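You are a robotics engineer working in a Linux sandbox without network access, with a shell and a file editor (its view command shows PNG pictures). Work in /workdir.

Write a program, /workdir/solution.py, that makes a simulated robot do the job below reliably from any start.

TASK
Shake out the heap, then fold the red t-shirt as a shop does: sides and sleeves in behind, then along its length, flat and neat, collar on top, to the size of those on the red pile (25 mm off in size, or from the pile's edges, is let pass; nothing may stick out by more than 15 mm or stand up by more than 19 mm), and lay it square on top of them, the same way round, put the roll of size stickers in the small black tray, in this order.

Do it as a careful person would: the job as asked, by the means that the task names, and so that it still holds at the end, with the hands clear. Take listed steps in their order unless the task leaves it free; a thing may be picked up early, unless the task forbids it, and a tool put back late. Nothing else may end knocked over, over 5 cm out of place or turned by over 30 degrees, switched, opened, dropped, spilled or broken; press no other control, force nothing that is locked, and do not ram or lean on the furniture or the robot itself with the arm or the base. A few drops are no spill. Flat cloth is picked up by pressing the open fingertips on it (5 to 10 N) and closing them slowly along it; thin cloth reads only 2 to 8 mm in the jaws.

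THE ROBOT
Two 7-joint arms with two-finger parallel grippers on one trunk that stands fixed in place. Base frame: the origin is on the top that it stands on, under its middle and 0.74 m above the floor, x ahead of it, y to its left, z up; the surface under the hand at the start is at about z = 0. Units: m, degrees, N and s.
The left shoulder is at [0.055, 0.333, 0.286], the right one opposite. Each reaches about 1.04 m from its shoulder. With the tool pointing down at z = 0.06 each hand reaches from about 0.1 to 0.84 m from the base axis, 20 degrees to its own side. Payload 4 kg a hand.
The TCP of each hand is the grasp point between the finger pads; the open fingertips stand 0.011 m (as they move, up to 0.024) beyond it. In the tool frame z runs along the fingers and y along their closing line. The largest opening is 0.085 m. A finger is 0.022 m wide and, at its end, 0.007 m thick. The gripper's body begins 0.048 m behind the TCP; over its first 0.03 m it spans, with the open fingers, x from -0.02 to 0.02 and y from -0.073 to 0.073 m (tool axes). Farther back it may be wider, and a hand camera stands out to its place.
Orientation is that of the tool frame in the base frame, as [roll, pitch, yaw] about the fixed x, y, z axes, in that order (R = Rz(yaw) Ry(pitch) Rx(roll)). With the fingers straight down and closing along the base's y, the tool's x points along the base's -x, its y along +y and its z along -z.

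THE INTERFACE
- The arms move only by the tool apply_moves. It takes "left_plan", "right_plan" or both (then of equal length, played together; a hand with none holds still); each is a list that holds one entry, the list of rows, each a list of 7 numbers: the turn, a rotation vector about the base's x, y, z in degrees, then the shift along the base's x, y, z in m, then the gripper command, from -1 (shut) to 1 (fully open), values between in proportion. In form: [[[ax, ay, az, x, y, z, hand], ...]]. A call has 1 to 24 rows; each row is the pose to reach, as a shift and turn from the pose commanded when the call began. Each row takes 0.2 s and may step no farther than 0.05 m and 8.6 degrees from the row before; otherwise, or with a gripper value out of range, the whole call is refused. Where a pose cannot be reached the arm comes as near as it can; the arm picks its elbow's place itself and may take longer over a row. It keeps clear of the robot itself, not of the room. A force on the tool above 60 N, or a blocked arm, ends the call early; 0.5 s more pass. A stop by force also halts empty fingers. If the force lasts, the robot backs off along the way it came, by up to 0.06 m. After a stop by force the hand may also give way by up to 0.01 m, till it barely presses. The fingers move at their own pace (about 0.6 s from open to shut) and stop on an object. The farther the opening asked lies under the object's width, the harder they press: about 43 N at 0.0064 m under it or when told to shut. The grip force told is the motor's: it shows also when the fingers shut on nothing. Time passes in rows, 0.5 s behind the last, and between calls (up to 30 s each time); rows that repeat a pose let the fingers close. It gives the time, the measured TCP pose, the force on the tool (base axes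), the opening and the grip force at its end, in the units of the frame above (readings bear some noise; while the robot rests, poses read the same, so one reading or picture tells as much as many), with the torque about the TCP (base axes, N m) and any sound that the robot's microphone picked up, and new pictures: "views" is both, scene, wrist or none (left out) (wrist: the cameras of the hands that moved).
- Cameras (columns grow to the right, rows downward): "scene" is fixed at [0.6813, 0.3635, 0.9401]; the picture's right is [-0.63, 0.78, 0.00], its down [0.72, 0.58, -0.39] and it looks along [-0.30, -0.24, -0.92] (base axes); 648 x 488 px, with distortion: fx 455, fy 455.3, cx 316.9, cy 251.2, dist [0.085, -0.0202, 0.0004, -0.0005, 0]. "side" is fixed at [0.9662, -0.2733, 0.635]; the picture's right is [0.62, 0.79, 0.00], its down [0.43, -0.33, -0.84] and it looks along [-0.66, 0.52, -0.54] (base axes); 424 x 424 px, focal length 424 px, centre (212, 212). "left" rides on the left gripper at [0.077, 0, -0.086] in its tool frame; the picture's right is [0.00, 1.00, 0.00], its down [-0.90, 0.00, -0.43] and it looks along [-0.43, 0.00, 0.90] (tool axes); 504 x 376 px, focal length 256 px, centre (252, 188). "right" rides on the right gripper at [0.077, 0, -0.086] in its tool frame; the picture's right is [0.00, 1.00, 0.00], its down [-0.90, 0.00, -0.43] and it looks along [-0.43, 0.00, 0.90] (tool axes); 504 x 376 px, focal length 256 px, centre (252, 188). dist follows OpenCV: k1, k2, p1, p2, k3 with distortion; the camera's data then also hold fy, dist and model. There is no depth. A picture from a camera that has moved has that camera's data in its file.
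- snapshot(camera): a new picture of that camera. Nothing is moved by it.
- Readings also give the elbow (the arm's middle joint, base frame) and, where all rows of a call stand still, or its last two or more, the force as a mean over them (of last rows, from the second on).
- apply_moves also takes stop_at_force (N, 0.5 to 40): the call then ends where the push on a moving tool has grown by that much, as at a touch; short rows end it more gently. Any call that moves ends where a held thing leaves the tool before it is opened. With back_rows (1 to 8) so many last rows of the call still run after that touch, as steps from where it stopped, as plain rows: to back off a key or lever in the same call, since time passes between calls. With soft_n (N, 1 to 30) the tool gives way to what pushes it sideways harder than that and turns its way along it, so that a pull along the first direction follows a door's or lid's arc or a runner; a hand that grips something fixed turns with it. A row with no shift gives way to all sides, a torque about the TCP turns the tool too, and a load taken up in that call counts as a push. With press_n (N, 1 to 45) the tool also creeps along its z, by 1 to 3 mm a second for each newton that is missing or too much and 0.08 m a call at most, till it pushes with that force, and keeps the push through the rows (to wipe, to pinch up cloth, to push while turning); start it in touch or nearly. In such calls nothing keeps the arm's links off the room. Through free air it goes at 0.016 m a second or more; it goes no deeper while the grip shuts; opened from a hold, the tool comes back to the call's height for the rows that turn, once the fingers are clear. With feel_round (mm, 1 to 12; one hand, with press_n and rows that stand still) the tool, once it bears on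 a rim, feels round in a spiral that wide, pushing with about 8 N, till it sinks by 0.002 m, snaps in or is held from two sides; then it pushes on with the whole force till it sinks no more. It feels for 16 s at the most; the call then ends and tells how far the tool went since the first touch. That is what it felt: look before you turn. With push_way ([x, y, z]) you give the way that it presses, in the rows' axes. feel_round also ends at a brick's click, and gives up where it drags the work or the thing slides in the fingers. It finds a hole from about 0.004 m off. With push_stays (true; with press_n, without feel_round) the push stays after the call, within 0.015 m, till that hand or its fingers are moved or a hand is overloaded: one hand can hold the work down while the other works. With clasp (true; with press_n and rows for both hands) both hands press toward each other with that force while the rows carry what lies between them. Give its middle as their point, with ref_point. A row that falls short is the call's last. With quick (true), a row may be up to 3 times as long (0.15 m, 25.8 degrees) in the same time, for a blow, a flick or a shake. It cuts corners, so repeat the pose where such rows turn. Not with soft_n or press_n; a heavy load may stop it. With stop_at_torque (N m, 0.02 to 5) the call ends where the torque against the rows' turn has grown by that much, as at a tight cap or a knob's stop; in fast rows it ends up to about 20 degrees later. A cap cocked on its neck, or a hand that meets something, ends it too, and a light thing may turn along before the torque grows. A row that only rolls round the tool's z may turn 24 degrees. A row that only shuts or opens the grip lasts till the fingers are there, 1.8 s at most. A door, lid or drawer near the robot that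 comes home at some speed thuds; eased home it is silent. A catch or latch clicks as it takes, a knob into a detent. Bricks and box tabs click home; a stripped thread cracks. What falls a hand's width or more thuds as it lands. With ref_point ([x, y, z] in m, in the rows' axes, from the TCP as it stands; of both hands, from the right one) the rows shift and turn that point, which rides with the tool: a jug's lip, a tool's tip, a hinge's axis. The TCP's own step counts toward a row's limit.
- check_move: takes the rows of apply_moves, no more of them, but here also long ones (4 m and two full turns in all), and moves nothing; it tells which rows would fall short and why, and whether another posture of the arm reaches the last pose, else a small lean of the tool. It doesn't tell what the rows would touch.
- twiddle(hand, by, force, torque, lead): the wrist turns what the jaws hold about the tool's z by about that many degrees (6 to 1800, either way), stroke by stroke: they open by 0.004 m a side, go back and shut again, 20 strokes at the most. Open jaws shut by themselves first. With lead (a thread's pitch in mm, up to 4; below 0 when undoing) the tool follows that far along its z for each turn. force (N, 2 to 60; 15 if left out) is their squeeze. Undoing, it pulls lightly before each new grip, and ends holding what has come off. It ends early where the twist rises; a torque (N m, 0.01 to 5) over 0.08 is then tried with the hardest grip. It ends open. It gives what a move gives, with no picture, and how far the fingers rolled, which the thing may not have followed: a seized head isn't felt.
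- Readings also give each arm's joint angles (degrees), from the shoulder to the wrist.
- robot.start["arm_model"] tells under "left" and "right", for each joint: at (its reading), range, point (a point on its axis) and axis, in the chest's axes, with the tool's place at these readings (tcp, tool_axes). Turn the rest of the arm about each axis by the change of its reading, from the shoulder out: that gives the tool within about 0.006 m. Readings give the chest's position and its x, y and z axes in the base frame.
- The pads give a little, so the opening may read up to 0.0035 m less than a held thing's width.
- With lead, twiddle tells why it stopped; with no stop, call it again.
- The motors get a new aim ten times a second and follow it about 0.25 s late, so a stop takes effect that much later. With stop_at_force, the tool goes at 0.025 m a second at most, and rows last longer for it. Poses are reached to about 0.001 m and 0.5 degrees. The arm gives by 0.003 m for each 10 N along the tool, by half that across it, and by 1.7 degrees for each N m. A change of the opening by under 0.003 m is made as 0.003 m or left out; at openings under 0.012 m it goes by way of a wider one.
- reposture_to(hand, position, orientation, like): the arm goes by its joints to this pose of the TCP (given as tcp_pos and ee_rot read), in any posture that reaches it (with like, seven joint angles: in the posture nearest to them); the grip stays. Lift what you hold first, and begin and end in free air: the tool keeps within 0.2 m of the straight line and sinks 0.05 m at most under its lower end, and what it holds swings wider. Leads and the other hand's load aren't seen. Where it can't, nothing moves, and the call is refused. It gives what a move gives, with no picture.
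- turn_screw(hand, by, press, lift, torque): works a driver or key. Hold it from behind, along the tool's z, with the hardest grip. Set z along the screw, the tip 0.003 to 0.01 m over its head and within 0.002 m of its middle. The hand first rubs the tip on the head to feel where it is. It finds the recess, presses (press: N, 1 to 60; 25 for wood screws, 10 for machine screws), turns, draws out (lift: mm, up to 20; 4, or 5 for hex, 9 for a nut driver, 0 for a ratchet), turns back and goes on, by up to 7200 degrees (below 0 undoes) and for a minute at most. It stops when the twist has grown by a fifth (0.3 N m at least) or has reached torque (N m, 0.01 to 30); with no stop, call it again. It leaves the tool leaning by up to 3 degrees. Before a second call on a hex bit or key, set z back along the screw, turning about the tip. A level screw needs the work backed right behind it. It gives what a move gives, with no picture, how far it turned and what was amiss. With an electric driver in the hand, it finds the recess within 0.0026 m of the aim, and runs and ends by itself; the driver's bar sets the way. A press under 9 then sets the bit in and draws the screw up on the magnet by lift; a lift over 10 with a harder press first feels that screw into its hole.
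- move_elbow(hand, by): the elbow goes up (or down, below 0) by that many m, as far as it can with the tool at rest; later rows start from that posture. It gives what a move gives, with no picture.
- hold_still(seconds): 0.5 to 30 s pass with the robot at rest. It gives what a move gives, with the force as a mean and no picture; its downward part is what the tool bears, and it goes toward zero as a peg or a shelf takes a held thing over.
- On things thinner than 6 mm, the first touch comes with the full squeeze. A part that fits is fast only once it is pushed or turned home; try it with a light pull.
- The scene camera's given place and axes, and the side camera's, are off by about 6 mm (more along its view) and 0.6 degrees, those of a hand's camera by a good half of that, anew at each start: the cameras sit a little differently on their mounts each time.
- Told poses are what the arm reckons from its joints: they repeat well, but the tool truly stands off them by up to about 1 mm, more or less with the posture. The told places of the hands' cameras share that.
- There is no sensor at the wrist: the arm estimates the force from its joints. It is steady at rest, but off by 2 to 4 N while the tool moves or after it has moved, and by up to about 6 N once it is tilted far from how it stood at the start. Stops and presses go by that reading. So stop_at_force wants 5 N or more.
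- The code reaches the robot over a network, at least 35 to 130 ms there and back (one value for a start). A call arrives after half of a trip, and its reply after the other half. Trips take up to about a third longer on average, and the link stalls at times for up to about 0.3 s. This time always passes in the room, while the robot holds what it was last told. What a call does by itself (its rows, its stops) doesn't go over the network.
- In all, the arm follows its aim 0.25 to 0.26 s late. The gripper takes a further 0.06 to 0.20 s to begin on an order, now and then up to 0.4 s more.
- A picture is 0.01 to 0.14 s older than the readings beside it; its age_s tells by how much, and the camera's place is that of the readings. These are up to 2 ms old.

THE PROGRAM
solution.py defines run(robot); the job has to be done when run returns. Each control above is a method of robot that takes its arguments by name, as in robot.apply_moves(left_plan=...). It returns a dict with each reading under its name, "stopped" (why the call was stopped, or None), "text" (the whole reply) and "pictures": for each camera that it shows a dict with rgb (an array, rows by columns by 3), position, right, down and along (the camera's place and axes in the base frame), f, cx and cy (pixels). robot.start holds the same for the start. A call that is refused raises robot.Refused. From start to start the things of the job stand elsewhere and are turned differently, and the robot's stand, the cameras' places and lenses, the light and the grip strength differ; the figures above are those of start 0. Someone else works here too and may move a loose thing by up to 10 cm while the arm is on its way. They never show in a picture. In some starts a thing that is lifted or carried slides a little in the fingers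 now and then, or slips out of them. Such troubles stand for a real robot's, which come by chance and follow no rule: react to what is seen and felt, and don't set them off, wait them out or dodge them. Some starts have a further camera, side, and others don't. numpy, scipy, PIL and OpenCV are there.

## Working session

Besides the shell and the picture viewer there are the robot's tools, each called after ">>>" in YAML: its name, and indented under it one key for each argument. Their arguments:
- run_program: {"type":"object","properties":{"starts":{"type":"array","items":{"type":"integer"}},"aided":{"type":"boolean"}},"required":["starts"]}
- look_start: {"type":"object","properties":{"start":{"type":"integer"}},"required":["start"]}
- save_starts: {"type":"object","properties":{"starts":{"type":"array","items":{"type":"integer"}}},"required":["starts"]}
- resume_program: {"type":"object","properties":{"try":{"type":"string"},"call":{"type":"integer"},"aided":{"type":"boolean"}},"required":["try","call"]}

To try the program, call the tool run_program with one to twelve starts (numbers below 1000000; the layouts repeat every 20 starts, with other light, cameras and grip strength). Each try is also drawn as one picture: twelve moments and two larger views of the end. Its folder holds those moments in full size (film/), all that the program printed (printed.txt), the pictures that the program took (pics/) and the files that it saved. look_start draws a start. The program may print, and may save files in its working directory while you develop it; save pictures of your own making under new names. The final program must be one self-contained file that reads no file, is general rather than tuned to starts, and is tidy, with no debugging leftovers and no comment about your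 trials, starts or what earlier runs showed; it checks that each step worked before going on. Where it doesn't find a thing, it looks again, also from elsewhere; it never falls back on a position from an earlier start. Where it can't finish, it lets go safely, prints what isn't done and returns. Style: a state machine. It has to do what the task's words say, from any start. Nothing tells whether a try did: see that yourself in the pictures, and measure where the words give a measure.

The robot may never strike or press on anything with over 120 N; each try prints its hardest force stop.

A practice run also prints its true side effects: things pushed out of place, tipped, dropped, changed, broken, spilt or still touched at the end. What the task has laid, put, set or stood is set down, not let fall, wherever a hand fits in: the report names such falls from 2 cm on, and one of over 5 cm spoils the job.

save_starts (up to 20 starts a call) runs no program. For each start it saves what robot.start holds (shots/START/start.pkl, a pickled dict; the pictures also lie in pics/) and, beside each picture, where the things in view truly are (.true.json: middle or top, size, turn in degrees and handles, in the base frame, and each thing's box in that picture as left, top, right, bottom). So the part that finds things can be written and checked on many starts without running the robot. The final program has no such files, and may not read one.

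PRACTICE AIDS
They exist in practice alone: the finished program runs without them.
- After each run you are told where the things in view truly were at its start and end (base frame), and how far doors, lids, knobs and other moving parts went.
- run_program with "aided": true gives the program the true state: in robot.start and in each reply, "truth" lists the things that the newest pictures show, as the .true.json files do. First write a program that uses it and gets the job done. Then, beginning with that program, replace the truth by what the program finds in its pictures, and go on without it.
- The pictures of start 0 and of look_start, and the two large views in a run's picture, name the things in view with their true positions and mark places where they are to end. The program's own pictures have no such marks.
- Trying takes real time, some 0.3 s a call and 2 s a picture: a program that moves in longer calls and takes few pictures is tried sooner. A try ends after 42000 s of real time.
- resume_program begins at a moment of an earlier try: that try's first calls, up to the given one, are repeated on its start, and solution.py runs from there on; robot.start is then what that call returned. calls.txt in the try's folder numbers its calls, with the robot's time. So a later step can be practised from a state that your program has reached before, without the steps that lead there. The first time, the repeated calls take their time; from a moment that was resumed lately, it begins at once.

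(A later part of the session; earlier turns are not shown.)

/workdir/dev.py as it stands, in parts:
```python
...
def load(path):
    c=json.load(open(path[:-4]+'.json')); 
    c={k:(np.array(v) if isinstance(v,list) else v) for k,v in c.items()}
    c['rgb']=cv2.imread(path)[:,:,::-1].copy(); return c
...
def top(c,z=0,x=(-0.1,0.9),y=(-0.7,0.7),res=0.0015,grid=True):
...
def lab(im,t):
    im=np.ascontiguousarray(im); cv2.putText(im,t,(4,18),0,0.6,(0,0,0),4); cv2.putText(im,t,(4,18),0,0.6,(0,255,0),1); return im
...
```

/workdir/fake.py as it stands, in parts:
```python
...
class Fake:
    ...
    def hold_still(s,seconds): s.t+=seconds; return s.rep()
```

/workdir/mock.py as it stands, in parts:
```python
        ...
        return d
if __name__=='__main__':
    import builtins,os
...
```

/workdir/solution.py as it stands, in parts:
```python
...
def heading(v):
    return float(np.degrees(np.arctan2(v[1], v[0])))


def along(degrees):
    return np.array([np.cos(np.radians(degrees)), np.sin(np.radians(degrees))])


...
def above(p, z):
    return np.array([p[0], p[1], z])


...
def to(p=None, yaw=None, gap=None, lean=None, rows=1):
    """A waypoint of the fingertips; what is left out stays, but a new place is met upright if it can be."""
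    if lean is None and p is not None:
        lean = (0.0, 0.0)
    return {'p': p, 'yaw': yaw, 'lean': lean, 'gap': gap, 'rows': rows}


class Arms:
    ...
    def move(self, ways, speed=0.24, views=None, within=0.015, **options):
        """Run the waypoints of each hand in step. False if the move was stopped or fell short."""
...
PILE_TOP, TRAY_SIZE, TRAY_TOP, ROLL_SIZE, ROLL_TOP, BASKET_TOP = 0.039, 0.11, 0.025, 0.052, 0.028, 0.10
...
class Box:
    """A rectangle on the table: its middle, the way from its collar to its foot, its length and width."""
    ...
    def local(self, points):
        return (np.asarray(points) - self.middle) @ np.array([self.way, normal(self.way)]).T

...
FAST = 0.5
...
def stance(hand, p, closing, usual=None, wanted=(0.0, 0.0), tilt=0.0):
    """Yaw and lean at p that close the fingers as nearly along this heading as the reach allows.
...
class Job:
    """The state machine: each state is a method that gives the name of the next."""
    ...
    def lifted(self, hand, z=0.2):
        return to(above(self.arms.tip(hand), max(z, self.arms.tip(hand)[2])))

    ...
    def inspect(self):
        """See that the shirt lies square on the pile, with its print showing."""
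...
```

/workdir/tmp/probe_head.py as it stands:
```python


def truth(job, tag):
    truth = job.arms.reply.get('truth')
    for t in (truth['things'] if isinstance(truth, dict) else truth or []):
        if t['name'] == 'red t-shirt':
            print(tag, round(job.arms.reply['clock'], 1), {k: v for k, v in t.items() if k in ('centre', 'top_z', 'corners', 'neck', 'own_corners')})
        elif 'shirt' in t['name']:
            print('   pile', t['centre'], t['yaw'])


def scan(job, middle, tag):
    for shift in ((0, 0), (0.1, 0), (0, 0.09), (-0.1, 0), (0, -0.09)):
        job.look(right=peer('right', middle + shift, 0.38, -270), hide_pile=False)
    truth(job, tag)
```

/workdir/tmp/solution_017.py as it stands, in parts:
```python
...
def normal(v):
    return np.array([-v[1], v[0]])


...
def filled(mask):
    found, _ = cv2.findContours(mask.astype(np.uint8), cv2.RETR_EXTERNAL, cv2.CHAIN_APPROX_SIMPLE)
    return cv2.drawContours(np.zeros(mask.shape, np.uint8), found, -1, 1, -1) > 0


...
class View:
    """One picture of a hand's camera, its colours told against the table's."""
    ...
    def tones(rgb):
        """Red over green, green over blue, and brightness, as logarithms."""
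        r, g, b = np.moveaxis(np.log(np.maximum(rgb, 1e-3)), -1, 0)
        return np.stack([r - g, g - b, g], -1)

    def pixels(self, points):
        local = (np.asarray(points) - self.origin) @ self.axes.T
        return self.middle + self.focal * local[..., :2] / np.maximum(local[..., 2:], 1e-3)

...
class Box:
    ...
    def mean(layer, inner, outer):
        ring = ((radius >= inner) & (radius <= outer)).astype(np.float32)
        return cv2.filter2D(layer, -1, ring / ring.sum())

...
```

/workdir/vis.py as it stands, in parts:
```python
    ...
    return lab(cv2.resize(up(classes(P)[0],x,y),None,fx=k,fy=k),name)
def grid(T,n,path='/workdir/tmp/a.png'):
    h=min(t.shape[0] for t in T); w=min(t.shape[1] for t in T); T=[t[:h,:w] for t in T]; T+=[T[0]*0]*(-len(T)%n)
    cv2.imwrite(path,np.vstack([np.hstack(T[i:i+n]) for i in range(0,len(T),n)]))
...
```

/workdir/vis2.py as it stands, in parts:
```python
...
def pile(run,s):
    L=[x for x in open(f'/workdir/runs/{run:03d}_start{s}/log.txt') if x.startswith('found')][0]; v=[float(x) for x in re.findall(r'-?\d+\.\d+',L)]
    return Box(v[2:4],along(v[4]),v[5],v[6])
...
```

```bash
cd /workdir; cat > hm3.py <<'EOF'
"""height map of the stack from a scan of five views (reference first)"""
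import sys,glob,warnings,importlib.util; warnings.simplefilter('ignore')
import numpy as np, cv2
from scipy import optimize
from dev import load, lab
spec=importlib.util.spec_from_file_location('P','/workdir/tmp/solution_017.py'); P=importlib.util.module_from_spec(spec); spec.loader.exec_module(P)
def heights(files,z0=0.039,win=2.6):
    pics=[load(f) for f in files]; V=[P.View(p,0.085) for p in pics]; ref=V[0]
    rows,cols=np.indices((376,504)).astype(np.float32)
    rays=np.dstack([(cols-ref.middle[0])/ref.focal,(rows-ref.middle[1])/ref.focal,np.ones_like(cols)])@ref.axes
    def feat(p):
        im=np.log(p['rgb'].astype(np.float32)+8); im=cv2.GaussianBlur(im,(0,0),0.7); h=im-cv2.GaussianBlur(im,(0,0),3.0)
        h=h@np.array([0.5,0.3,0.2],np.float32); return np.tanh(h/(2.5*np.median(np.abs(h))))
    F=[feat(p) for p in pics]; g=lambda a: cv2.GaussianBlur(a,(0,0),win)
    zs=np.arange(-0.012,z0+0.06,0.001)
    def world(z): return ref.origin+rays*((z-ref.origin[2])/rays[...,2])[...,None]
    W=[world(z) for z in zs]; aa=g(F[0]**2)
    def ncc(i,w,d):
        at=(V[i].pixels(w)+d).astype(np.float32); b=cv2.remap(F[i],at[...,0],at[...,1],cv2.INTER_CUBIC)
        ok=cv2.remap(V[i].image[...,3],at[...,0],at[...,1],cv2.INTER_NEAREST)
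        return g(F[0]*b)/np.sqrt(aa*g(b*b)+1e-9)*ok,ok
    red=(np.log((pics[0]['rgb'][...,0]+6.)/(pics[0]['rgb'][...,1]+6.))>0.55)&(ref.image[...,3]>0)
    rgb=pics[0]['rgb'].astype(np.float32)+6; t=P.View.tones(rgb/np.median(rgb[:40].reshape(-1,3),0))
    mask=P.filled(cv2.morphologyEx((red|(t[...,0]<-0.5)|((t[...,2]<-0.5)&(t[...,0]<0.1)&(ref.image[...,3]>0))).astype(np.uint8),cv2.MORPH_CLOSE,np.ones((7,7),np.uint8)))
    n,l,st,_=cv2.connectedComponentsWithStats(mask.astype(np.uint8)); mask=l==1+st[1:,4].argmax()
    table=(ref.image[...,3]>0)&~cv2.dilate(mask.astype(np.uint8),np.ones((25,25))).astype(bool)&(np.abs(cols-252)<190)
    D=[None]; S=0; N=0
    k0=int(np.argmin(np.abs(zs)))
    for i in range(1,len(V)):   # set each view on the table's grain
        best=max(((float((ncc(i,W[k0],np.array([a,b]))[0]*table).sum()),a,b) for a in np.arange(-3,3.1,1) for b in np.arange(-3,3.1,1)))
        r=optimize.minimize(lambda d:-float((ncc(i,W[k0],d)[0]*table).sum()),np.array(best[1:]),method='Nelder-Mead',options=dict(xatol=0.05,fatol=1,initial_simplex=np.array(best[1:])+[[0,0],[.5,0],[0,.5]]))
        o=[ncc(i,w,r.x) for w in W]; S=S+np.array([x[0] for x in o]); N=N+np.array([x[1] for x in o])
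    S=S/np.maximum(N,2); S=np.array([g(s) for s in S]); S[:int(np.argmin(np.abs(zs-z0+0.012))),mask]=-1
    H=zs[S.argmax(0)]; H=cv2.medianBlur(H.astype(np.float32),5)
    return H,S.max(0),mask,table,pics[0],ref.origin+rays*((H-ref.origin[2])/rays[...,2])[...,None]
def sheet(files,name,z0=0.039):
    H,C,mask,table,pic,W=heights(files,z0)
    inner=cv2.erode(mask.astype(np.uint8),np.ones((7,7))).astype(bool)&(C>0.2)
    h=1000*(H[inner]-z0); print(name,'table %.1f'%(1000*np.median(H[table])),'mm over support: p10/50/75/90/98/99.5',np.round(np.percentile(h,[10,50,75,90,98,99.5])),'good %.2f'%(inner.sum()/mask.sum()))
    c=cv2.applyColorMap(np.clip((H-z0)/0.045*255,0,255).astype(np.uint8),cv2.COLORMAP_TURBO); c[(C<0.2)|~mask]=0
    r,q=np.nonzero(mask); r0,q0=max(0,int(r.mean())-135),max(0,int(q.mean())-165)
    cut=lambda a: cv2.resize(np.ascontiguousarray(a[r0:r0+270,q0:q0+330]),None,fx=1.2,fy=1.2,interpolation=cv2.INTER_CUBIC)
    return lab(np.hstack([cut(pic['rgb'][...,::-1]),cut(c)]),name),H,W,mask
if __name__=='__main__':
    F=sorted(glob.glob(f'/workdir/runs/{sys.argv[1]}/pics/*_right.png'))
    T=[]
    for k in range(0,len(F)-4,5):
        im,H,W,mask=sheet(F[k:k+5],str(k//5)); T.append(im)
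        print(np.where(mask,np.round(1000*(H-0.039)),0).astype(int)[40:300:12,90:420:14])
    cv2.imwrite('/workdir/tmp/a.png',cv2.resize(np.vstack(T),None,fx=1.6,fy=1.6))
EOF
time python -c "
import numpy as np,sys; np.set_printoptions(linewidth=200); sys.argv=['x','019_start95']; exec(open('hm3.py').read())"
```

```text
0 table 1.0 mm over support: p10/50/75/90/98/99.5 [18. 24. 30. 35. 38. 40.] good 0.94
[[ 0 33 34 34 33 32 30 29 28 27 27 26 25 24 24 22 19 19 21 25 31  0  0  0]
 [ 0 28 31 31 32 32 28 27 27 26 26 27 26 23 21 19 18 19 21 26 31  0  0  0]
 [ 0 23 28 30 32 30 29 27 27 28 28 29 27 24 21 18 18 20 22 26 30 28  0  0]
 [ 0  0  0 28 30 28 27 26 25 25 24 24 25 25 22 17 17 19 21 28 28  0  0  0]
 [ 0  0  0 24 25 23 22 21 21 18 19 19 22 23 22 18 16 18 22 28  2  0  0  0]
 [ 0  0  0  0 20 19 19 18 18 17 18 18 19 20 21 18 16 17 23 23  3  0  0  0]
 [ 0  0  0  0  0 17 18 19 19 20 19 17 19 19 19 19 17 17 22 15  6  0  0  0]
 [ 0  0  0  0  0 15 18 20 10 22 19 17 19 19 17 18 18 18 22 23  3  0  0  0]
 [ 0  0  0  0  0 16 19 20 10  0 22 18 20 19 17 18 20 21 22 24  1  0  0  0]
 [ 0  0  0  0 21 23 22 24 27 17 12 19 21 20 18 18 20 22 23 23  4  0  0  0]
 [ 0  0  0  0  0 28 27 28 32 28 22 22 21 20 19 19 19 23 23 23 15  2  0  0]
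 [ 0  0  0  0  0  0 33 27 17 38 25 24 21 20 20 19 20 21 23 22 18 18  7  0]
 [ 0  0  0  0  0  0 35 37 39 38 31 26 21 21 20 19 20 21 23 22 19 14  0  0]
 [ 0  0  0  0  0 27 30 36 39 40 39 34 33 28 26 20 20 20 22 21 19 11  0  0]
 [ 0  0  0  0  0  0 25 30 30 36 39 38 37 34 32 29 25 20 22 21 19 15  0  0]
 [ 0  0  0  0  0  0 26 26 26 28 31 34 36 36 36 34 32 30 27 26 19  0  0  0]
 [ 0  0  0  0  0  0  0 31 31 31 32 31 32 31 35 36  0  0  0  0  0  0  0  0]
 [ 0  0  0  0  0  0  0 27 28  0  0  0  0  0  0  0  0  0  0  0  0  0  0  0]
 [ 0  0  0  0  0  0  0  0  0  0  0  0  0  0  0  0  0  0  0  0  0  0  0  0]
 [ 0  0  0  0  0  0  0  0  0  0  0  0  0  0  0  0  0  0  0  0  0  0  0  0]
 [ 0  0  0  0  0  0  0  0  0  0  0  0  0  0  0  0  0  0  0  0  0  0  0  0]
 [ 0  0  0  0  0  0  0  0  0  0  0  0  0  0  0  0  0  0  0  0  0  0  0  0]]
real	0m8.852s
user	0m7.385s
sys	0m2.176s
```

View /workdir/tmp/a.png

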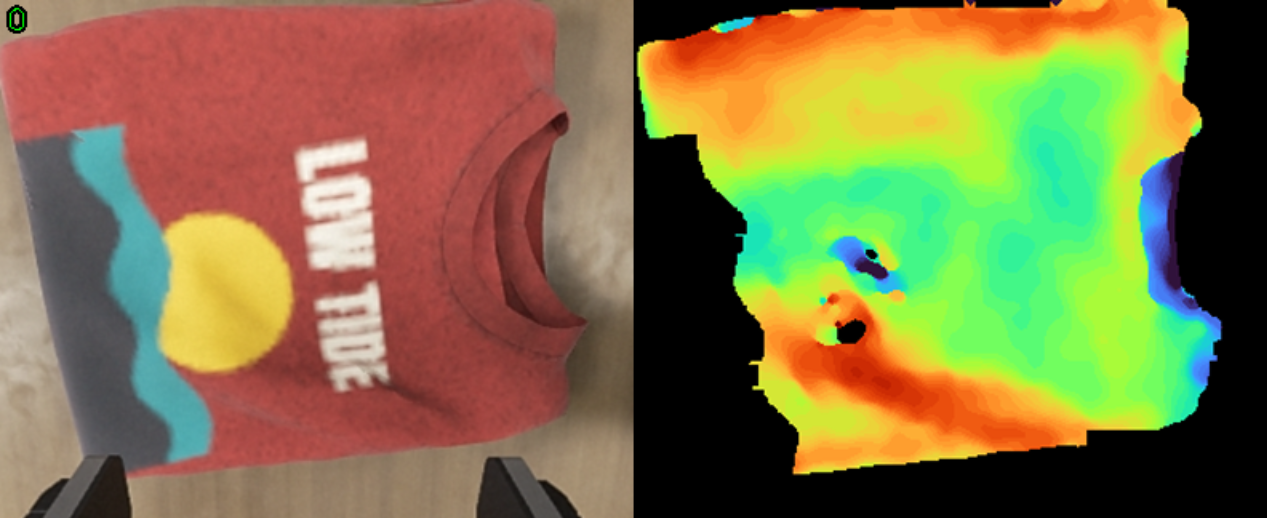

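```bash
cd /workdir; python - <<'EOF'
import numpy as np,sys,glob
from hm3 import *
F=sorted(glob.glob('/workdir/runs/019_start95/pics/*_right.png'))
H,C,mask,table,pic,W=heights(F)
box=P.Box([0.383,-0.43],P.along(5),0.351,0.274)
for r,c in ((184,216),(196,216),(208,244),(220,272),(232,300),(40,118),(40,370)): print(r,c,np.round(W[r,c],3),np.round(box.local(W[r,c,:2]),3))
EOF
cat > tmp/probe_tail.py <<'EOF'


def run(robot):
    """Probe: does patting flatten the stack?"""
    job = Job(robot)
    box = Box([0.383, -0.43], along(5), 0.351, 0.274)

    def pat(down, across, z, gap=0.03):
        p = box.at(down, across)
        yaw, lean = stance('right', above(p, z), heading(box.way), -270)
        job.move({'right': to(above(p, 0.105), yaw, gap, lean)}, FAST)
        job.move({'right': [to(above(p, z), lean=lean), to(rows=2)]}, 0.15)
        force, tip = job.arms.force('right'), job.arms.tip('right')
        job.move({'right': to(above(p, 0.105), lean=lean)}, views='wrist')
        print('pat', down, across, force, np.round(tip, 3))

    for down, across in ((0.07, -0.07), (0.02, -0.09), (-0.03, -0.11), (0.13, 0.115), (0.06, 0.12)):
        pat(down, across, 0.045)
    scan(job, box.middle, 'patted')
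EOF
cat tmp/solution_017.py tmp/probe_head.py tmp/probe_tail.py > solution.py
```

```text
184 216 [ 0.421 -0.363  0.077] [0.044 0.064]
196 216 [ 0.422 -0.348  0.079] [0.046 0.078]
208 244 [ 0.388 -0.332  0.077] [0.013 0.097]
220 272 [ 0.353 -0.315  0.075] [-0.02   0.117]
232 300 [ 0.317 -0.299  0.075] [-0.055  0.136]
40 118 [ 0.522 -0.522  0.073] [ 0.131 -0.104]
40 370 [ 0.247 -0.522  0.07 ] [-0.143 -0.08 ]
```

```bash
cd /workdir; sed -i 's/for down, across in ((0.07, -0.07).*/for down, across in ((0.06, 0.07), (0.01, 0.097), (-0.04, 0.115), (0.13, -0.11), (0.06, -0.115)):/' tmp/probe_tail.py; cat tmp/solution_017.py tmp/probe_head.py tmp/probe_tail.py > solution.py
```

```text
(no output)
```

>>> resume_program:
  try: "017_start95"
  call: 117
  aided: true

```text
start 95: the program ran to its end; ended at 364 s after 20 calls; force stops 0; side effects: none; picture: runs/020_start95/film.png
truly, at the start (base frame, m): red t-shirt middle [0.444, -0.055, 0.041], its own corners (two of the hem, then the upper outer ends) [[0.349, -0.068, 0.009], [0.452, -0.033, 0.001], [0.358, -0.162, 0.008], [0.369, 0.009, 0.001]], the middle of its top edge [0.55, -0.089, 0.004], 12% lying open; roll of size stickers middle [0.606, 0.279, 0.014], turned 51.0 degrees; band tray top [0.454, 0.291, 0.004], turned 119.0 degrees; small black tray middle [0.454, 0.291, 0.013], turned 119.0 degrees; pink face towel middle [0.36, 0.566, 0.033], its own corners [[0.37, 0.534, 0.007], [0.315, 0.658, 0.027], [0.418, 0.55, 0.007], [0.334, 0.468, 0.043]], 18% lying open; towel basket middle [0.345, 0.57, 0.05], turned 90.0 degrees
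truly, at the end (base frame, m): red t-shirt middle [0.394, -0.422, 0.05], its own corners (two of the hem, then the upper outer ends) [[0.253, -0.509, 0.041], [0.267, -0.411, 0.049], [0.357, -0.496, 0.048], [0.386, -0.374, 0.057]], the middle of its top edge [0.234, -0.442, 0.041], 27% lying open; roll of size stickers middle [0.455, 0.293, 0.018], turned 52.0 degrees; band tray top [0.453, 0.292, 0.004], turned 119.0 degrees; folded red t-shirt middle [0.377, -0.43, 0.029], turned 95.0 degrees; folded red t-shirt middle [0.373, -0.438, 0.009], turned 92.0 degrees; small black tray middle [0.453, 0.292, 0.013], turned 119.0 degrees; pink face towel middle [0.36, 0.566, 0.033], its own corners [[0.37, 0.534, 0.007], [0.315, 0.658, 0.027], [0.418, 0.55, 0.007], [0.334, 0.468, 0.043]], 18% lying open; towel basket middle [0.345, 0.57, 0.05], turned 90.0 degrees
pat 0.06 0.07 [-0.9  1.6 10.3] [ 0.438 -0.355  0.048]
pat 0.01 0.097 [ 1.  -0.7  9.6] [ 0.385 -0.332  0.048]
pat -0.04 0.115 [0.9 0.  7.9] [ 0.333 -0.318  0.047]
pat 0.13 -0.11 [1.  1.2 9.5] [ 0.522 -0.528  0.048]
pat 0.06 -0.115 [0.2 2.1 8.4] [ 0.452 -0.539  0.048]
patted 363.9 {'centre': [0.394, -0.422, 0.05], 'corners': [[0.533, -0.273, 0.052], [0.193, -0.315, 0.043], [0.239, -0.563, 0.06], [0.556, -0.546, 0.055]], 'top_z': 0.074, 'own_corners': [[0.253, -0.509, 0.041], [0.267, -0.411, 0.049], [0.357, -0.496, 0.048], [0.386, -0.374, 0.057]], 'neck': [0.234, -0.442, 0.041]}
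   pile [0.377, -0.43, 0.029] 95.0
   pile [0.373, -0.438, 0.009] 92.0
```

```bash
cd /workdir; cp tmp/solution_017.py solution.py; ls runs | tail -1; ls runs/020_start95/pics | grep png
```

```text
020_start95
155_right.png
158_right.png
161_right.png
164_right.png
168_right.png
169_right.png
170_right.png
171_right.png
172_right.png
173_right.png
```

```bash
cd /workdir; cat > cmpmap.py <<'EOF'
from hm3 import *
T=[]
for a in sys.argv[1:]:
    run,k=a.split(':'); F=sorted(glob.glob(f'/workdir/runs/{run}/pics/*_right.png')); k=int(k)
    T.append(sheet(F[k:][:5],a)[0])
w=min(t.shape[1] for t in T)
cv2.imwrite('/workdir/tmp/a.png',cv2.resize(np.vstack([t[:,:w] for t in T]),None,fx=1.3,fy=1.3))
EOF
python cmpmap.py 019_start95:0 020_start95:-5
```

```text
019_start95:0 table 1.0 mm over support: p10/50/75/90/98/99.5 [18. 24. 30. 35. 38. 40.] good 0.94
020_start95:-5 table 1.0 mm over support: p10/50/75/90/98/99.5 [17. 23. 26. 29. 34. 38.] good 0.86
```

View /workdir/tmp/a.png

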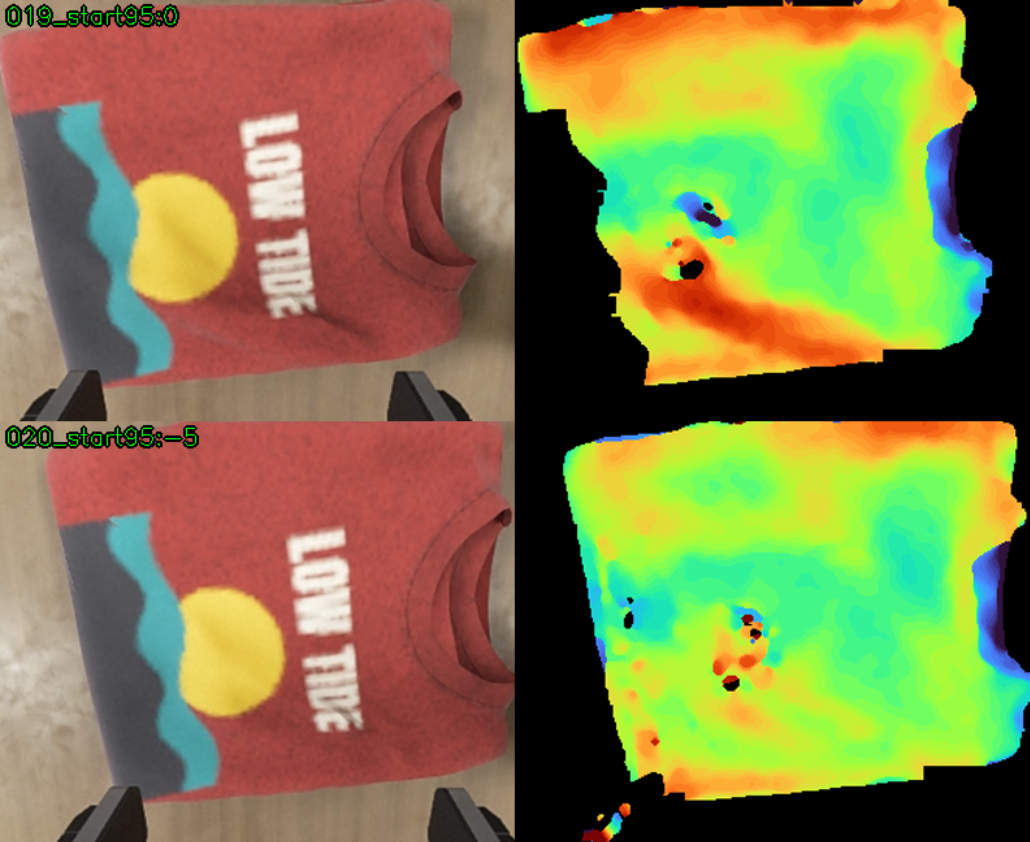

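```bash
cd /workdir
cat > tmp/probe_tail.py <<'EOF'


def run(robot):
    """Probe: does patting flatten the stack?"""
    job = Job(robot)
    box = Box([0.383, -0.43], along(5), 0.351, 0.274)
    downs = np.linspace(-0.135, 0.15, 6)
    spots = [(d, -0.085) for d in downs] + [(d, 0.0) for d in downs[::-1]] + [(d, 0.085) for d in downs]
    for i, spot in enumerate(spots):
        place = box.at(*spot)
        yaw, lean = stance('right', above(place, PILE_TOP), heading(box.way) + 90)
        over = to(above(place, PILE_TOP + 0.05), yaw, 0.06, lean)
        if i == 0:
            job.move({'right': to(above(place, 0.15), yaw, 0.06, lean)}, FAST)
        ok = job.move({'right': [over, to(above(place, PILE_TOP + 0.001), lean=lean, rows=2), to(rows=2), over]})
        print(np.round(spot, 3), round(yaw), np.round(lean), ok, job.arms.reply['stopped'], job.arms.reply['right_joint angles'][2])
    job.move({'right': job.lifted('right')}, FAST)
    scan(job, box.middle, 'patted')
    job.arms.reply = robot.hold_still(seconds=20)
    job.move({'right': to()}, views='wrist')
    truth(job, 'later')
EOF
cat tmp/solution_017.py tmp/probe_head.py tmp/probe_tail.py > solution.py
```

```text
(no output)
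```

>>> resume_program:
  try: "017_start95"
  call: 117
  aided: true

```text
start 95: the program ran to its end; ended at 408 s after 27 calls; force stops 0; side effects: none; picture: runs/021_start95/film.png
truly, at the start (base frame, m): red t-shirt middle [0.444, -0.055, 0.041], its own corners (two of the hem, then the upper outer ends) [[0.349, -0.068, 0.009], [0.452, -0.033, 0.001], [0.358, -0.162, 0.008], [0.369, 0.009, 0.001]], the middle of its top edge [0.55, -0.089, 0.004], 12% lying open; roll of size stickers middle [0.606, 0.279, 0.014], turned 51.0 degrees; band tray top [0.454, 0.291, 0.004], turned 119.0 degrees; small black tray middle [0.454, 0.291, 0.013], turned 119.0 degrees; pink face towel middle [0.36, 0.566, 0.033], its own corners [[0.37, 0.534, 0.007], [0.315, 0.658, 0.027], [0.418, 0.55, 0.007], [0.334, 0.468, 0.043]], 18% lying open; towel basket middle [0.345, 0.57, 0.05], turned 90.0 degrees
truly, at the end (base frame, m): red t-shirt middle [0.394, -0.422, 0.049], its own corners (two of the hem, then the upper outer ends) [[0.252, -0.51, 0.041], [0.267, -0.41, 0.048], [0.356, -0.496, 0.048], [0.387, -0.373, 0.054]], the middle of its top edge [0.222, -0.441, 0.041], 27% lying open; roll of size stickers middle [0.455, 0.293, 0.018], turned 52.0 degrees; band tray top [0.453, 0.292, 0.004], turned 119.0 degrees; folded red t-shirt middle [0.377, -0.43, 0.029], turned 95.0 degrees; folded red t-shirt middle [0.373, -0.438, 0.009], turned 92.0 degrees; small black tray middle [0.453, 0.292, 0.013], turned 119.0 degrees; pink face towel middle [0.36, 0.566, 0.033], its own corners [[0.37, 0.534, 0.007], [0.315, 0.658, 0.027], [0.418, 0.55, 0.007], [0.334, 0.468, 0.043]], 18% lying open; towel basket middle [0.345, 0.57, 0.05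], turned 90.0 degrees
[-0.135 -0.085] -175 [0. 0.] True None 108.3
[-0.078 -0.085] -175 [0. 0.] True None 112.8
[-0.021 -0.085] -175 [0. 0.] True None 115.7
[ 0.036 -0.085] -175 [0. 0.] True None 118.1
[ 0.093 -0.085] -175 [0. 0.] True None 120.9
[ 0.15  -0.085] -175 [0. 0.] True None 122.4
[0.15 0.  ] -175 [0. 0.] True None 122.3
[0.093 0.   ] -175 [0. 0.] True None 120.2
[0.036 0.   ] -175 [0. 0.] True None 118.7
[-0.021  0.   ] -175 [0. 0.] True None 115.2
[-0.078  0.   ] -175 [0. 0.] True None 111.1
[-0.135  0.   ] -175 [-4. -0.] True None 109.5
[-0.135  0.085] -175 [-10.  -1.] True None 112.9
[-0.078  0.085] -175 [-0. -0.] True None 113.5
[-0.021  0.085] -175 [0. 0.] True None 118.3
[0.036 0.085] -175 [0. 0.] True None 121.5
[0.093 0.085] -175 [0. 0.] True None 124.1
[0.15  0.085] -175 [0. 0.] True None 125.8
patted 386.3 {'centre': [0.394, -0.422, 0.049], 'corners': [[0.534, -0.274, 0.048], [0.191, -0.318, 0.042], [0.237, -0.564, 0.047], [0.554, -0.545, 0.052]], 'top_z': 0.071, 'own_corners': [[0.252, -0.51, 0.041], [0.267, -0.41, 0.048], [0.356, -0.496, 0.048], [0.387, -0.373, 0.054]], 'neck': [0.222, -0.441, 0.041]}
   pile [0.377, -0.43, 0.029] 95.0
   pile [0.373, -0.438, 0.009] 92.0
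later 407.6 {'centre': [0.394, -0.422, 0.049], 'corners': [[0.534, -0.274, 0.048], [0.191, -0.318, 0.042], [0.237, -0.564, 0.047], [0.554, -0.545, 0.052]], 'top_z': 0.071, 'own_corners': [[0.252, -0.51, 0.041], [0.267, -0.41, 0.048], [0.356, -0.496, 0.048], [0.387, -0.373, 0.054]], 'neck': [0.222, -0.441, 0.041]}
   pile [0.377, -0.43, 0.029] 95.0
   pile [0.373, -0.438, 0.009] 92.0
```

```bash
cd /workdir; cp tmp/solution_017.py solution.py; python cmpmap.py 021_start95:0
```

```text
021_start95:0 table 1.0 mm over support: p10/50/75/90/98/99.5 [14. 21. 24. 27. 31. 34.] good 0.95
```

View /workdir/tmp/a.png

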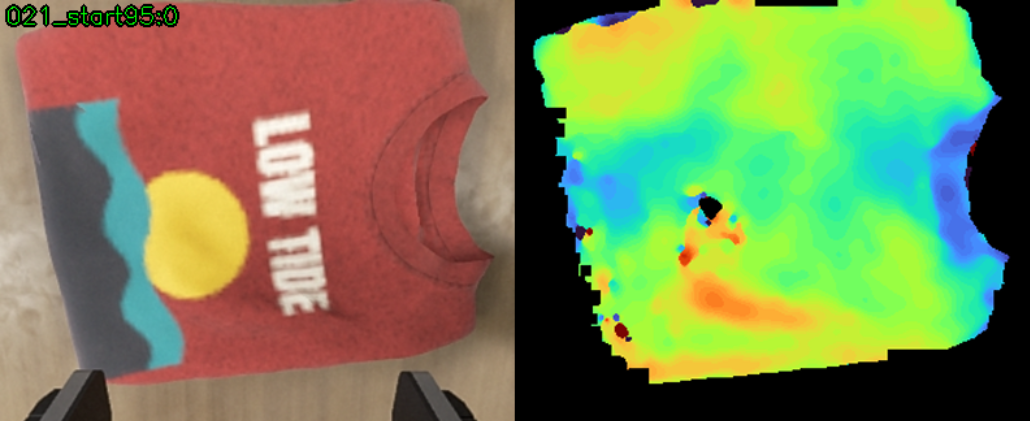

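```bash
cd /workdir; cmp solution.py tmp/solution_017.py && echo "solution is 017"; python final.py tmp/check.py; cmp tmp/check.py tmp/solution_017.py && echo "src reproduces 017"
cat ed.py; sed -n '/def stack/,$p' src/80_stack.py | tail -62; tail -30 src/40_cloth.py; cat src/head.txt; ls runs/019_start95/pics runs/020_start95/pics runs/021_start95/pics | grep -c png
```

```text
solution is 017
1468 lines
src reproduces 017
def edit(path,*pairs):
    path='/workdir/src/'+path; s=open(path).read()
    for a,b in pairs:
        assert s.count(a)==1,(path,s.count(a),a)
        s=s.replace(a,b)
    open(path,'w').write(s)
def between(path,a,b,new):
    path='/workdir/src/'+path; s=open(path).read(); i=s.index(a); j=s.index(b,i) if b else len(s)
    open(path,'w').write(s[:i]+new+s[j:])
        held = {h: packet.local(self.arms.tip(h)[:2]) + [0, SIDE[h] * VARIANT.get('spread', 0.013)] for h in HANDS}
        states = {h: self.arms.state(h) for h in HANDS}
        down = np.mean([held[h][0] for h in HANDS])
        hang, turn = half - down, wrap(heading(pile.way) - heading(packet.way), 90)

        def station(middle, z, share):
            """The hands with the line between them at middle, turned by a share of the whole turn."""
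            frame, ways = Box(middle, along(heading(packet.way) + share * turn), 0, 0), {}
            for hand in HANDS:
                p, lean = frame.at(held[hand][0] - down, held[hand][1]), states[hand][4:6]
                lean = np.linalg.norm(lean) * along(heading(lean) + share * turn)
                lean[0] = min(lean[0], np.degrees((p[0] - 0.235) / WRIST_TO_TIP) + 30 * (1 - share))
                ways[hand] = to(above(p, z), min(states[hand][3] + share * turn, 280), lean=lean)
            return ways

        begin, end = packet.at(down, 0), pile.at(down - 0.003, 0.003)
        start, top = begin + hang * packet.way, PILE_TOP + hang + 0.035
        first = pile.at(half + VARIANT.get('beyond', 0.035), VARIANT.get('aside', 0.008))
        log('stack', held, turn, first, end)
        self.lift([station(begin + 0.04 * packet.way, 0.06, 0), station(start, hang + 0.02, 0)], 0.24)
        show(self.arms, 'peeled')
        self.carry_on([station(start, top, 0)] + [station(start + u * (first - start), top, u) for u in np.linspace(0.2, 1, 5)], 0.2)
        show(self.arms, 'over the pile')
        self.carry([station(first, top - 0.045, 1), station(end + 0.085 * pile.way, PILE_TOP + 0.075, 1),
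                    station(end + 0.025 * pile.way, PILE_TOP + 0.028, 1), station(end, PILE_TOP + 0.016, 1)], 0.2)
        show(self.arms, 'on the pile')
        if self.arms.tip('right')[2] > PILE_TOP + 0.06:
            raise Trouble('the cloth has slipped from the fingers', 'start_over')
        self.let_go({h: SIDE[h] * normal(pile.way) for h in HANDS}, 0.04)
        show(self.arms, 'let go')
        self.stacked = True
        return 'inspect'

    def inspect(self):
        """See that the shirt lies square on the pile, with its print showing."""
        self.move({h: self.lifted(h, 0.25) for h in HANDS}, FAST)
        self.stand_aside('left')
        view, = self.look(right=peer('right', self.pile.middle, 0.585, -270), hide_pile=False)
        show(self.arms, 'stacked')
        cloth = Cloth([view], GRID_X > 0.125, PILE_TOP + 0.02)
        shirt = find_print(cloth.plan)
        log('result', shirt and (self.pile.local(shirt.middle), heading(shirt.way) - heading(self.pile.way)), 'stray', cloth.strays(self.pile), 'ink', cloth.ink())
        square = shirt and shirt.way @ self.pile.way > 0.97 and np.abs(self.pile.local(shirt.middle)).max() < 0.045
        flat = square and cloth.ink() > 0.8 * PRINT_AREA and cloth.spill(shirt) < 0.011
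        if not flat or cloth.strays(self.pile) > max(0.031, self.overhang + 0.01):
            raise Trouble('the shirt does not lie square on the pile', 'take_off')
        del self.undone['shirt']
        self.stand_aside('right')
        return 'return_tray'

    def take_off(self):
        """Take the shirt from the pile again."""
        place = self.pile.at(-0.04, 0.0)
        yaw, lean = stance('right', above(place, PILE_TOP), heading(self.pile.way) + 90)
        self.move({'right': to(above(place, 0.2), yaw, 0.05, lean)}, FAST)
        self.pinch({'right': (above(place, PILE_TOP + 0.025), yaw, lean, 0.05)}, force=6)
        if not self.holds('right'):
            self.let_go(['right'])
            raise Trouble('the shirt cannot be pinched')
        self.stacked = False
        self.move({'right': [self.lifted('right'), self.raised('right', 0.55)]})
        return 'start_over'
        """The way from a point of the rim into the cloth."""
        close = self.mask & (np.linalg.norm(GRID - point, axis=-1) < radius)
        return unit(GRID[close].mean(0) - point) if close.any() else np.zeros(2)

    def lobes(self):
        """The bits that stand out from a heap, those that stand out most first."""
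        middle = GRID[self.mask].mean(0)
        reach = np.linalg.norm(self.rim - middle, axis=1)
        tips = []
        for i in np.argsort(-reach):
            if all(np.linalg.norm(self.rim[i] - tip) > 0.07 for tip in tips):
                tips.append(self.rim[i])
        return tips

    def ink(self):
        """The area of the print's sun and waves that shows."""
        inked = morph(self.plan.teal | self.plan.bright, cv2.MORPH_OPEN, 0.0075)
        return area(inked & morph(self.mask, cv2.MORPH_ERODE, 0.01))

    def shows_print(self):
        return self.ink() > 0.15 * PRINT_AREA

    def spill(self, shirt):
        """How far plain cloth shows beyond the print, which runs over the foot of a folded shirt."""
        foot = Box(shirt.at(0.21, 0), shirt.way, 0.12, 0.14)
        return area(self.plan.red & polygon(foot.corners())) / foot.width

    def strays(self, box):
        """How far the cloth reaches beyond a box."""
        return float((np.abs(box.local(self.rim)) - [box.length / 2, box.width / 2]).max(initial=0.0))
"""Shake out a red t-shirt, fold it, lay it on the red pile, then put the roll of stickers in the tray.

The states of the machine (class Job), in their usual order:
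  survey, find_things               find the pile, the tray, the basket and the table's edge
  clear_roll, clear_tray            set both aside, to make room for the shirt
  gather, shake, spread             from the heap to a shirt that is held by a cuff and a corner of its hem
  take_shoulder, turn_over          lay it on its front
  fold_near, fold_far, fold_length  sides and sleeves in behind, then the collar end over onto the hem
  stack, inspect                    lay it on the pile and see that it lies square
  return_tray, stow_roll, check_roll, leave
A state that has not worked raises Trouble. It is then tried again, or one of start_over, draw_back,
take_off and give_up follows.
"""
21
```

```bash
cd /workdir; cat mock2.py; cat mock.py | head -150
```

```text
import sys; sys.path.insert(0,'/workdir')
from mock import *
for a in sys.argv[1:]:
    n,what=a.split(':'); m=Mock(int(n)); once={what}; seq=[]
    keep=(P.Cloth.spill,P.Arms.width,P.Job.__getattribute__)
    def spill(s,b):
        if 'spill' in once: once.clear(); return 1
        return keep[0](s,b)
    def width(s,h):
        if 'twist' in once and sys._getframe(1).f_code.co_name=='fold_near': once.clear(); return 0.003
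        if 'thin' in once and sys._getframe(1).f_code.co_name=='take_edges': return 0.003 if len(seq)<16 else keep[1](s,h)
        return keep[1](s,h)
    def get(s,k):
        if sys._getframe(1).f_code.co_name=='run' and k not in('after','undone'): seq.append(k[:6])
        return object.__getattribute__(s,k)
    P.Cloth.spill,P.Arms.width,P.Job.__getattribute__=spill,width,get
    P.run(m); print(a,round(m.t),' '.join(seq[4:]),getattr(m,'worst',''))
    P.Cloth.spill,P.Arms.width,P.Job.__getattribute__=keep
"""Kinematic robot + cartoon pictures: the shirt is drawn where the program expects it."""
import sys,warnings; sys.path.insert(0,'/workdir'); warnings.simplefilter('ignore')
from fake import *
import cv2, solution as P
from solution import along,normal,Box,above
OFF={10:(0,0),17:(0,.1),19:(0,.1),2:(0,.1),0:(0,0),3:(0,0),1:(0,.1),9:(0,.1),4:(-.1,-.1),14:(-.1,-.1),5:(0,.2),11:(-.05,-.05),15:(-.05,-.05),12:(-.1,0),18:(-.1,0),6:(0,0)}
PILE={10:(.486,-.401,0),17:(.536,-.311,-3),19:(.536,-.311,-3),2:(.536,-.311,-3),0:(.486,-.401,0),1:(.536,-.311,-3),3:(.481,-.4,11),4:(.342,-.465,4),5:(.521,-.22,2),6:(.468,-.411,-10),9:(.539,-.297,15),11:(.385,-.465,-5),12:(.409,-.453,2),14:(.366,-.446,-2),15:(.384,-.437,4),18:(.353,-.446,5)}
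RED=(175,55,55); circ=lambda c,r:[np.array(c)+r*along(a) for a in range(0,360,15)]
def sym(h): return h+[(d,-e) for d,e in h[::-1]]
def shirt(f,half,z,front):
    out=[([f.at(*p) for p in half],z,RED)]
    if front:
        R=lambda a,b,w:[f.at(d,e) for d,e in((a,-w),(a,w),(b,w),(b,-w))]
        out+=[(R(.155,.19,.08),z,(235,235,235)),(circ(f.at(.25,0),.05),z,(240,215,60)),(R(.29,.32,.105),z,(60,160,170)),(R(.32,.35,.105),z,(70,70,82))]
    return out
class Mock(Fake):
    def __init__(s,n):
        super().__init__(n); T={t['name']:t for t in s.truth}; s.o=np.array(OFF[n]); s.n=n; s.att=None
        s.obj={'roll':np.array(T['roll of size stickers']['centre'][:2]),'tray':np.array(T['small black tray']['centre'][:2])}; s.ty=T['small black tray']['yaw']; s.heap=np.array(T['red t-shirt']['centre'][:2]); s.tip=np.array(T['red t-shirt']['own_corners'][2][:2])
    def scene(s):
        F={}; f=sys._getframe()
        while f: F.setdefault(f.f_code.co_name,f.f_locals); f=f.f_back
        x,y,a=PILE[s.n]; w=along(a); L=[]; job=F['run'].get('job')
        short=lambda d:sym(P.NECK+[(.03,.138),(d,.138)]); full=P.NECK+[P.SEAM,P.CUFF_TOP,P.CUFF_LOW,P.ARMPIT,P.HEM]
        if {'fold_near','fold_far'}&set(F) and not 'over' in F.get('fold_far',{}): s.fr=job.frame
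        if 'shake' in F:
            if 'end' in F['shake']: t=F['shake']['top'][:2]; k=np.array([1,np.sign(F['shake']['draw'])*-1]); t=t+k*[0,-.3*(s.__dict__.get('tangle',0)>0)]; L+=[([t,t+k*[.06,-.12],t+k*[.03,-.3],t+k*[-.08,-.3],t+k*[-.06,-.1]],0,RED)]
        elif 'take_shoulder' in F: L+=shirt(job.frame,sym(full)[:11]+[(P.HEM[0],-P.HEM[1])][:0] if 0 else [p for p in sym(full) if p not in(P.HEM,P.ARMPIT,P.CUFF_LOW)],0,1)
        elif 'fold_near' in F or 'fold_far' in F or ('gather' in F and hasattr(s,'fr')):
            if hasattr(s,'fr'): L+=shirt(s.fr,short(.672)[:6]+sym(full)[9:],0,0)
        elif 'fold_length' in F or 'draw_back' in F: L+=shirt(Box(s.fr.at(-F.get('fold_length',{}).get('drag',0)*('begin' in F.get('fold_length',{})),0),s.fr.way,0,0),short(.672),0,0)
        elif 'stack' in F: L+=shirt(Box(job.packet.at(-.176,0),job.packet.way,0,0),short(.352),.01,1)
        elif not({'inspect','return_tray','stow_roll','spread','check_roll'}&set(F)): d=P.unit(s.tip-s.heap); L+=[(circ(s.heap,.1),0,RED),([s.tip,s.heap+.06*normal(d),s.heap-.06*normal(d)],0,RED)]
        L+=shirt(Box(np.array([x,y])-.176*w,w,0,0),short(.352),.039,1)
        L+=[(Box(s.obj['tray'],along(s.ty),.11,.11).corners(),.022,(45,45,48)),(circ(s.obj['roll'],.026),.028,(240,240,240)),(circ(s.obj['roll'],.012),.028,(50,40,30))]
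        return L+[(Box(s.o+[.395,.62],along(0),.22,.24).corners(),.1,(35,35,38))]
    def picture(s,h):
        x,R,_,_=s.arm[h].fk(s.q[h]); o=x+R@[.077,0,-.086]; A=np.array([[0,1,0],[-.9024,0,-.431],[-.431,0,.9024]])@R.T
        v,u=np.indices((376,504)); d=np.dstack([(u-252)/256,(v-188)/256,u*0+1])@A; G=o+d*(-o[2]/np.minimum(d[...,2:],-1e-3))
        im=np.where((G[...,:1]<.78+s.o[0]),(160,130,95),(100,90,80)).astype(np.uint8).copy()
        for pts,z,c in s.scene():
            pts=np.array(pts); pts=np.vstack([np.linspace(a,b,8) for a,b in zip(pts,np.roll(pts,-1,0))]); q=(np.c_[pts,np.full(len(pts),z)]-o)@A.T; q=q[q[:,2]>.02]
            if len(q)>2: cv2.fillPoly(im,[np.round((q[:,:2]/q[:,2:]*256+[252,188])*8).astype(np.int32)],c,cv2.LINE_AA,3)
        return dict(rgb=im,position=o,right=A[0],down=A[1],along=A[2],f=256,cx=252,cy=188)
    def rep(s):
        d=super().rep()
        for h,a in s.arm.items(): d[h+'_elbow']=a.fk(s.q[h])[2][3].tolist()
        d['left_gripper_force']=20; d['truth']=[]; d['pictures']={}
        return d
    def apply_moves(s,views=None,**kw):
        tcp=lambda:s.arm['left'].fk(s.q['left'])[0]; a=tcp(); s.t+=5*('press_n' in kw); d=super().apply_moves(**kw); b=tcp()
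        if s.att and s.w['left']>(.055 if s.att=='roll' else .01): s.att=None
        elif s.att: s.obj[s.att]=s.obj[s.att]+(b-a)[:2]
        elif b[2]<.04 and 'press_n' not in kw:
            if .04<s.w['left']<.05 and np.linalg.norm(b[:2]-s.obj['roll'])<.02: s.att='roll'
            elif s.w['left']<.007 and np.linalg.norm(b[:2]-s.obj['tray'])<.07: s.att='tray'
        if views: d['pictures']={h:s.picture(h) for h in s.arm if views=='both' or kw.get(h+'_plan')}; s.last=d['pictures']
        return d
if __name__=='__main__':
    import builtins,os
    for n in map(int,sys.argv[1:]):
        m=Mock(n); print('start',n); P.VARIANT.clear(); P.DEFAULT={'late':0}; P.VARIANTS={}; P.DEFAULT=eval(os.environ.get('V',"{'late':0}")); m.tangle=P.DEFAULT.get('tangle',0); P.LOG=open(f'/workdir/tmp/mock{n}.log','w')
        P.log=lambda *a,o=P.log:(o(*a),a[0]=='==' and (getattr(m,'worst',(9,))[0]<0.02 and print(m.worst,end=''),setattr(m,'worst',(9,)),print(' '+a[1][:3]+a[1][-2:],end='')))
        P.run(m); print('\ntime',round(m.t),'calls',m.ncall,{k:np.round(v,3) for k,v in m.obj.items()}); P.log=P.log.__kwdefaults__['o']
        for h,p in m.last.items(): cv2.imwrite(f'/workdir/tmp/mock_{h}.png',p['rgb'][:,:,::-1])
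```

```bash
cd /workdir; cat > tmp/relief.py <<'EOF'


class Relief:
    """The height of the cloth over a box: the level at which its grain agrees best between views from along a line."""

    def __init__(self, views, box):
        down, across = (np.arange(-size / 2, size / 2, 0.0015) for size in (box.length, box.width))
        self.places = box.at(down[:, None, None], across[None, :, None])
        levels = PILE_TOP + np.arange(-0.006, 0.07, 0.002)
        (middle, *others), aside = views, 0.001 * normal(box.way)
        own = [self.grain(middle, z) for z in levels]
        scores = []
        for view in others:   # the camera does not sit quite as told, so each view may be off a little sideways
            trials = [np.array([self.agreement(grain, self.grain(view, z, k * aside)) for grain, z in zip(own, levels)])
                      for k in (-1.4, -0.7, 0, 0.7, 1.4)]
            scores.append(max(trials, key=lambda trial: trial.max(0).mean()))
        scores = np.mean(scores, 0)
        self.heights, self.best = levels[scores.argmax(0)], scores.max(0)
        apart = np.abs(levels[:, None, None] - self.heights) > 0.009
        self.sure = (self.best > 0.3) & (self.best - np.where(apart, scores, -1).max(0) > 0.12)

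    def grain(self, view, z, shift=0.0):
        at = view.pixels(np.dstack([self.places + shift, np.full(self.places.shape[:2], z)])).astype(np.float32)
        return cv2.remap(view.grain, at[..., 0], at[..., 1], cv2.INTER_CUBIC)

    @staticmethod
    def agreement(a, b):
        both, first, second = (cv2.GaussianBlur(x, (0, 0), 5) for x in (a * b, a * a, b * b))
        return both / np.sqrt(first * second + 1e-4)
EOF
cat > rel_test.py <<'EOF'
import sys,glob,time,warnings; warnings.simplefilter('ignore')
from dev import load,lab
exec(open('/workdir/tmp/solution_017.py').read()); exec(open('/workdir/tmp/relief.py').read())
def mk(f,blur,noise,rng):
    p=load(f); im=p['rgb'].astype(np.float32)
    if blur: im=cv2.GaussianBlur(im,(0,0),blur)
    p['rgb']=np.clip(im+rng.normal(0,noise,im.shape),0,255); v=View(p,0.085)
    light=np.log(v.image[...,:3].mean(-1)); fine=light-cv2.GaussianBlur(light,(0,0),3)
    v.grain=np.tanh(fine/(2.5*np.median(np.abs(fine))+1e-4))*v.image[...,3]; return v
box=Box([0.383,-0.43],along(0),0.36,0.30); T=[]; rng=np.random.default_rng(0)
for run,k in (('019_start95',0),('021_start95',0)):
    F=sorted(glob.glob(f'/workdir/runs/{run}/pics/*_right.png'))[k:]; row=[]
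    for blur,noise in ((0,0),(0,4),(1.0,2),(1.5,3),(2,4)):
        t=time.process_time(); R=Relief([mk(F[i],blur,noise,rng) for i in (0,1,3)],box); t=time.process_time()-t
        h=R.heights-PILE_TOP; m=np.median(h[R.sure]); top=ndimage.grey_opening(np.where(R.sure,h,0),size=7)
        print(run,blur,noise,'sure %.2f median %.3f peak %.3f'%(R.sure.mean(),m,top.max()),'%.1fs'%t)
        c=cv2.applyColorMap(np.clip(h/0.045*255,0,255).astype(np.uint8),cv2.COLORMAP_TURBO); c[~R.sure]=0; row.append(lab(c,f'{blur} {noise}'))
    T.append(np.hstack(row))
cv2.imwrite('/workdir/tmp/a.png',cv2.resize(np.vstack(T),None,fx=1.3,fy=1.3))
EOF
python rel_test.py
```

```text
019_start95 0 0 sure 0.81 median 0.026 peak 0.040 1.5s
019_start95 0 4 sure 0.78 median 0.024 peak 0.040 1.3s
019_start95 1.0 2 sure 0.78 median 0.024 peak 0.040 1.3s
019_start95 1.5 3 sure 0.69 median 0.024 peak 0.040 1.3s
019_start95 2 4 sure 0.45 median 0.022 peak 0.036 1.3s
021_start95 0 0 sure 0.85 median 0.020 peak 0.032 1.3s
021_start95 0 4 sure 0.81 median 0.020 peak 0.032 1.4s
021_start95 1.0 2 sure 0.82 median 0.020 peak 0.032 1.3s
021_start95 1.5 3 sure 0.72 median 0.020 peak 0.032 1.3s
021_start95 2 4 sure 0.44 median 0.018 peak 0.030 1.3s
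```

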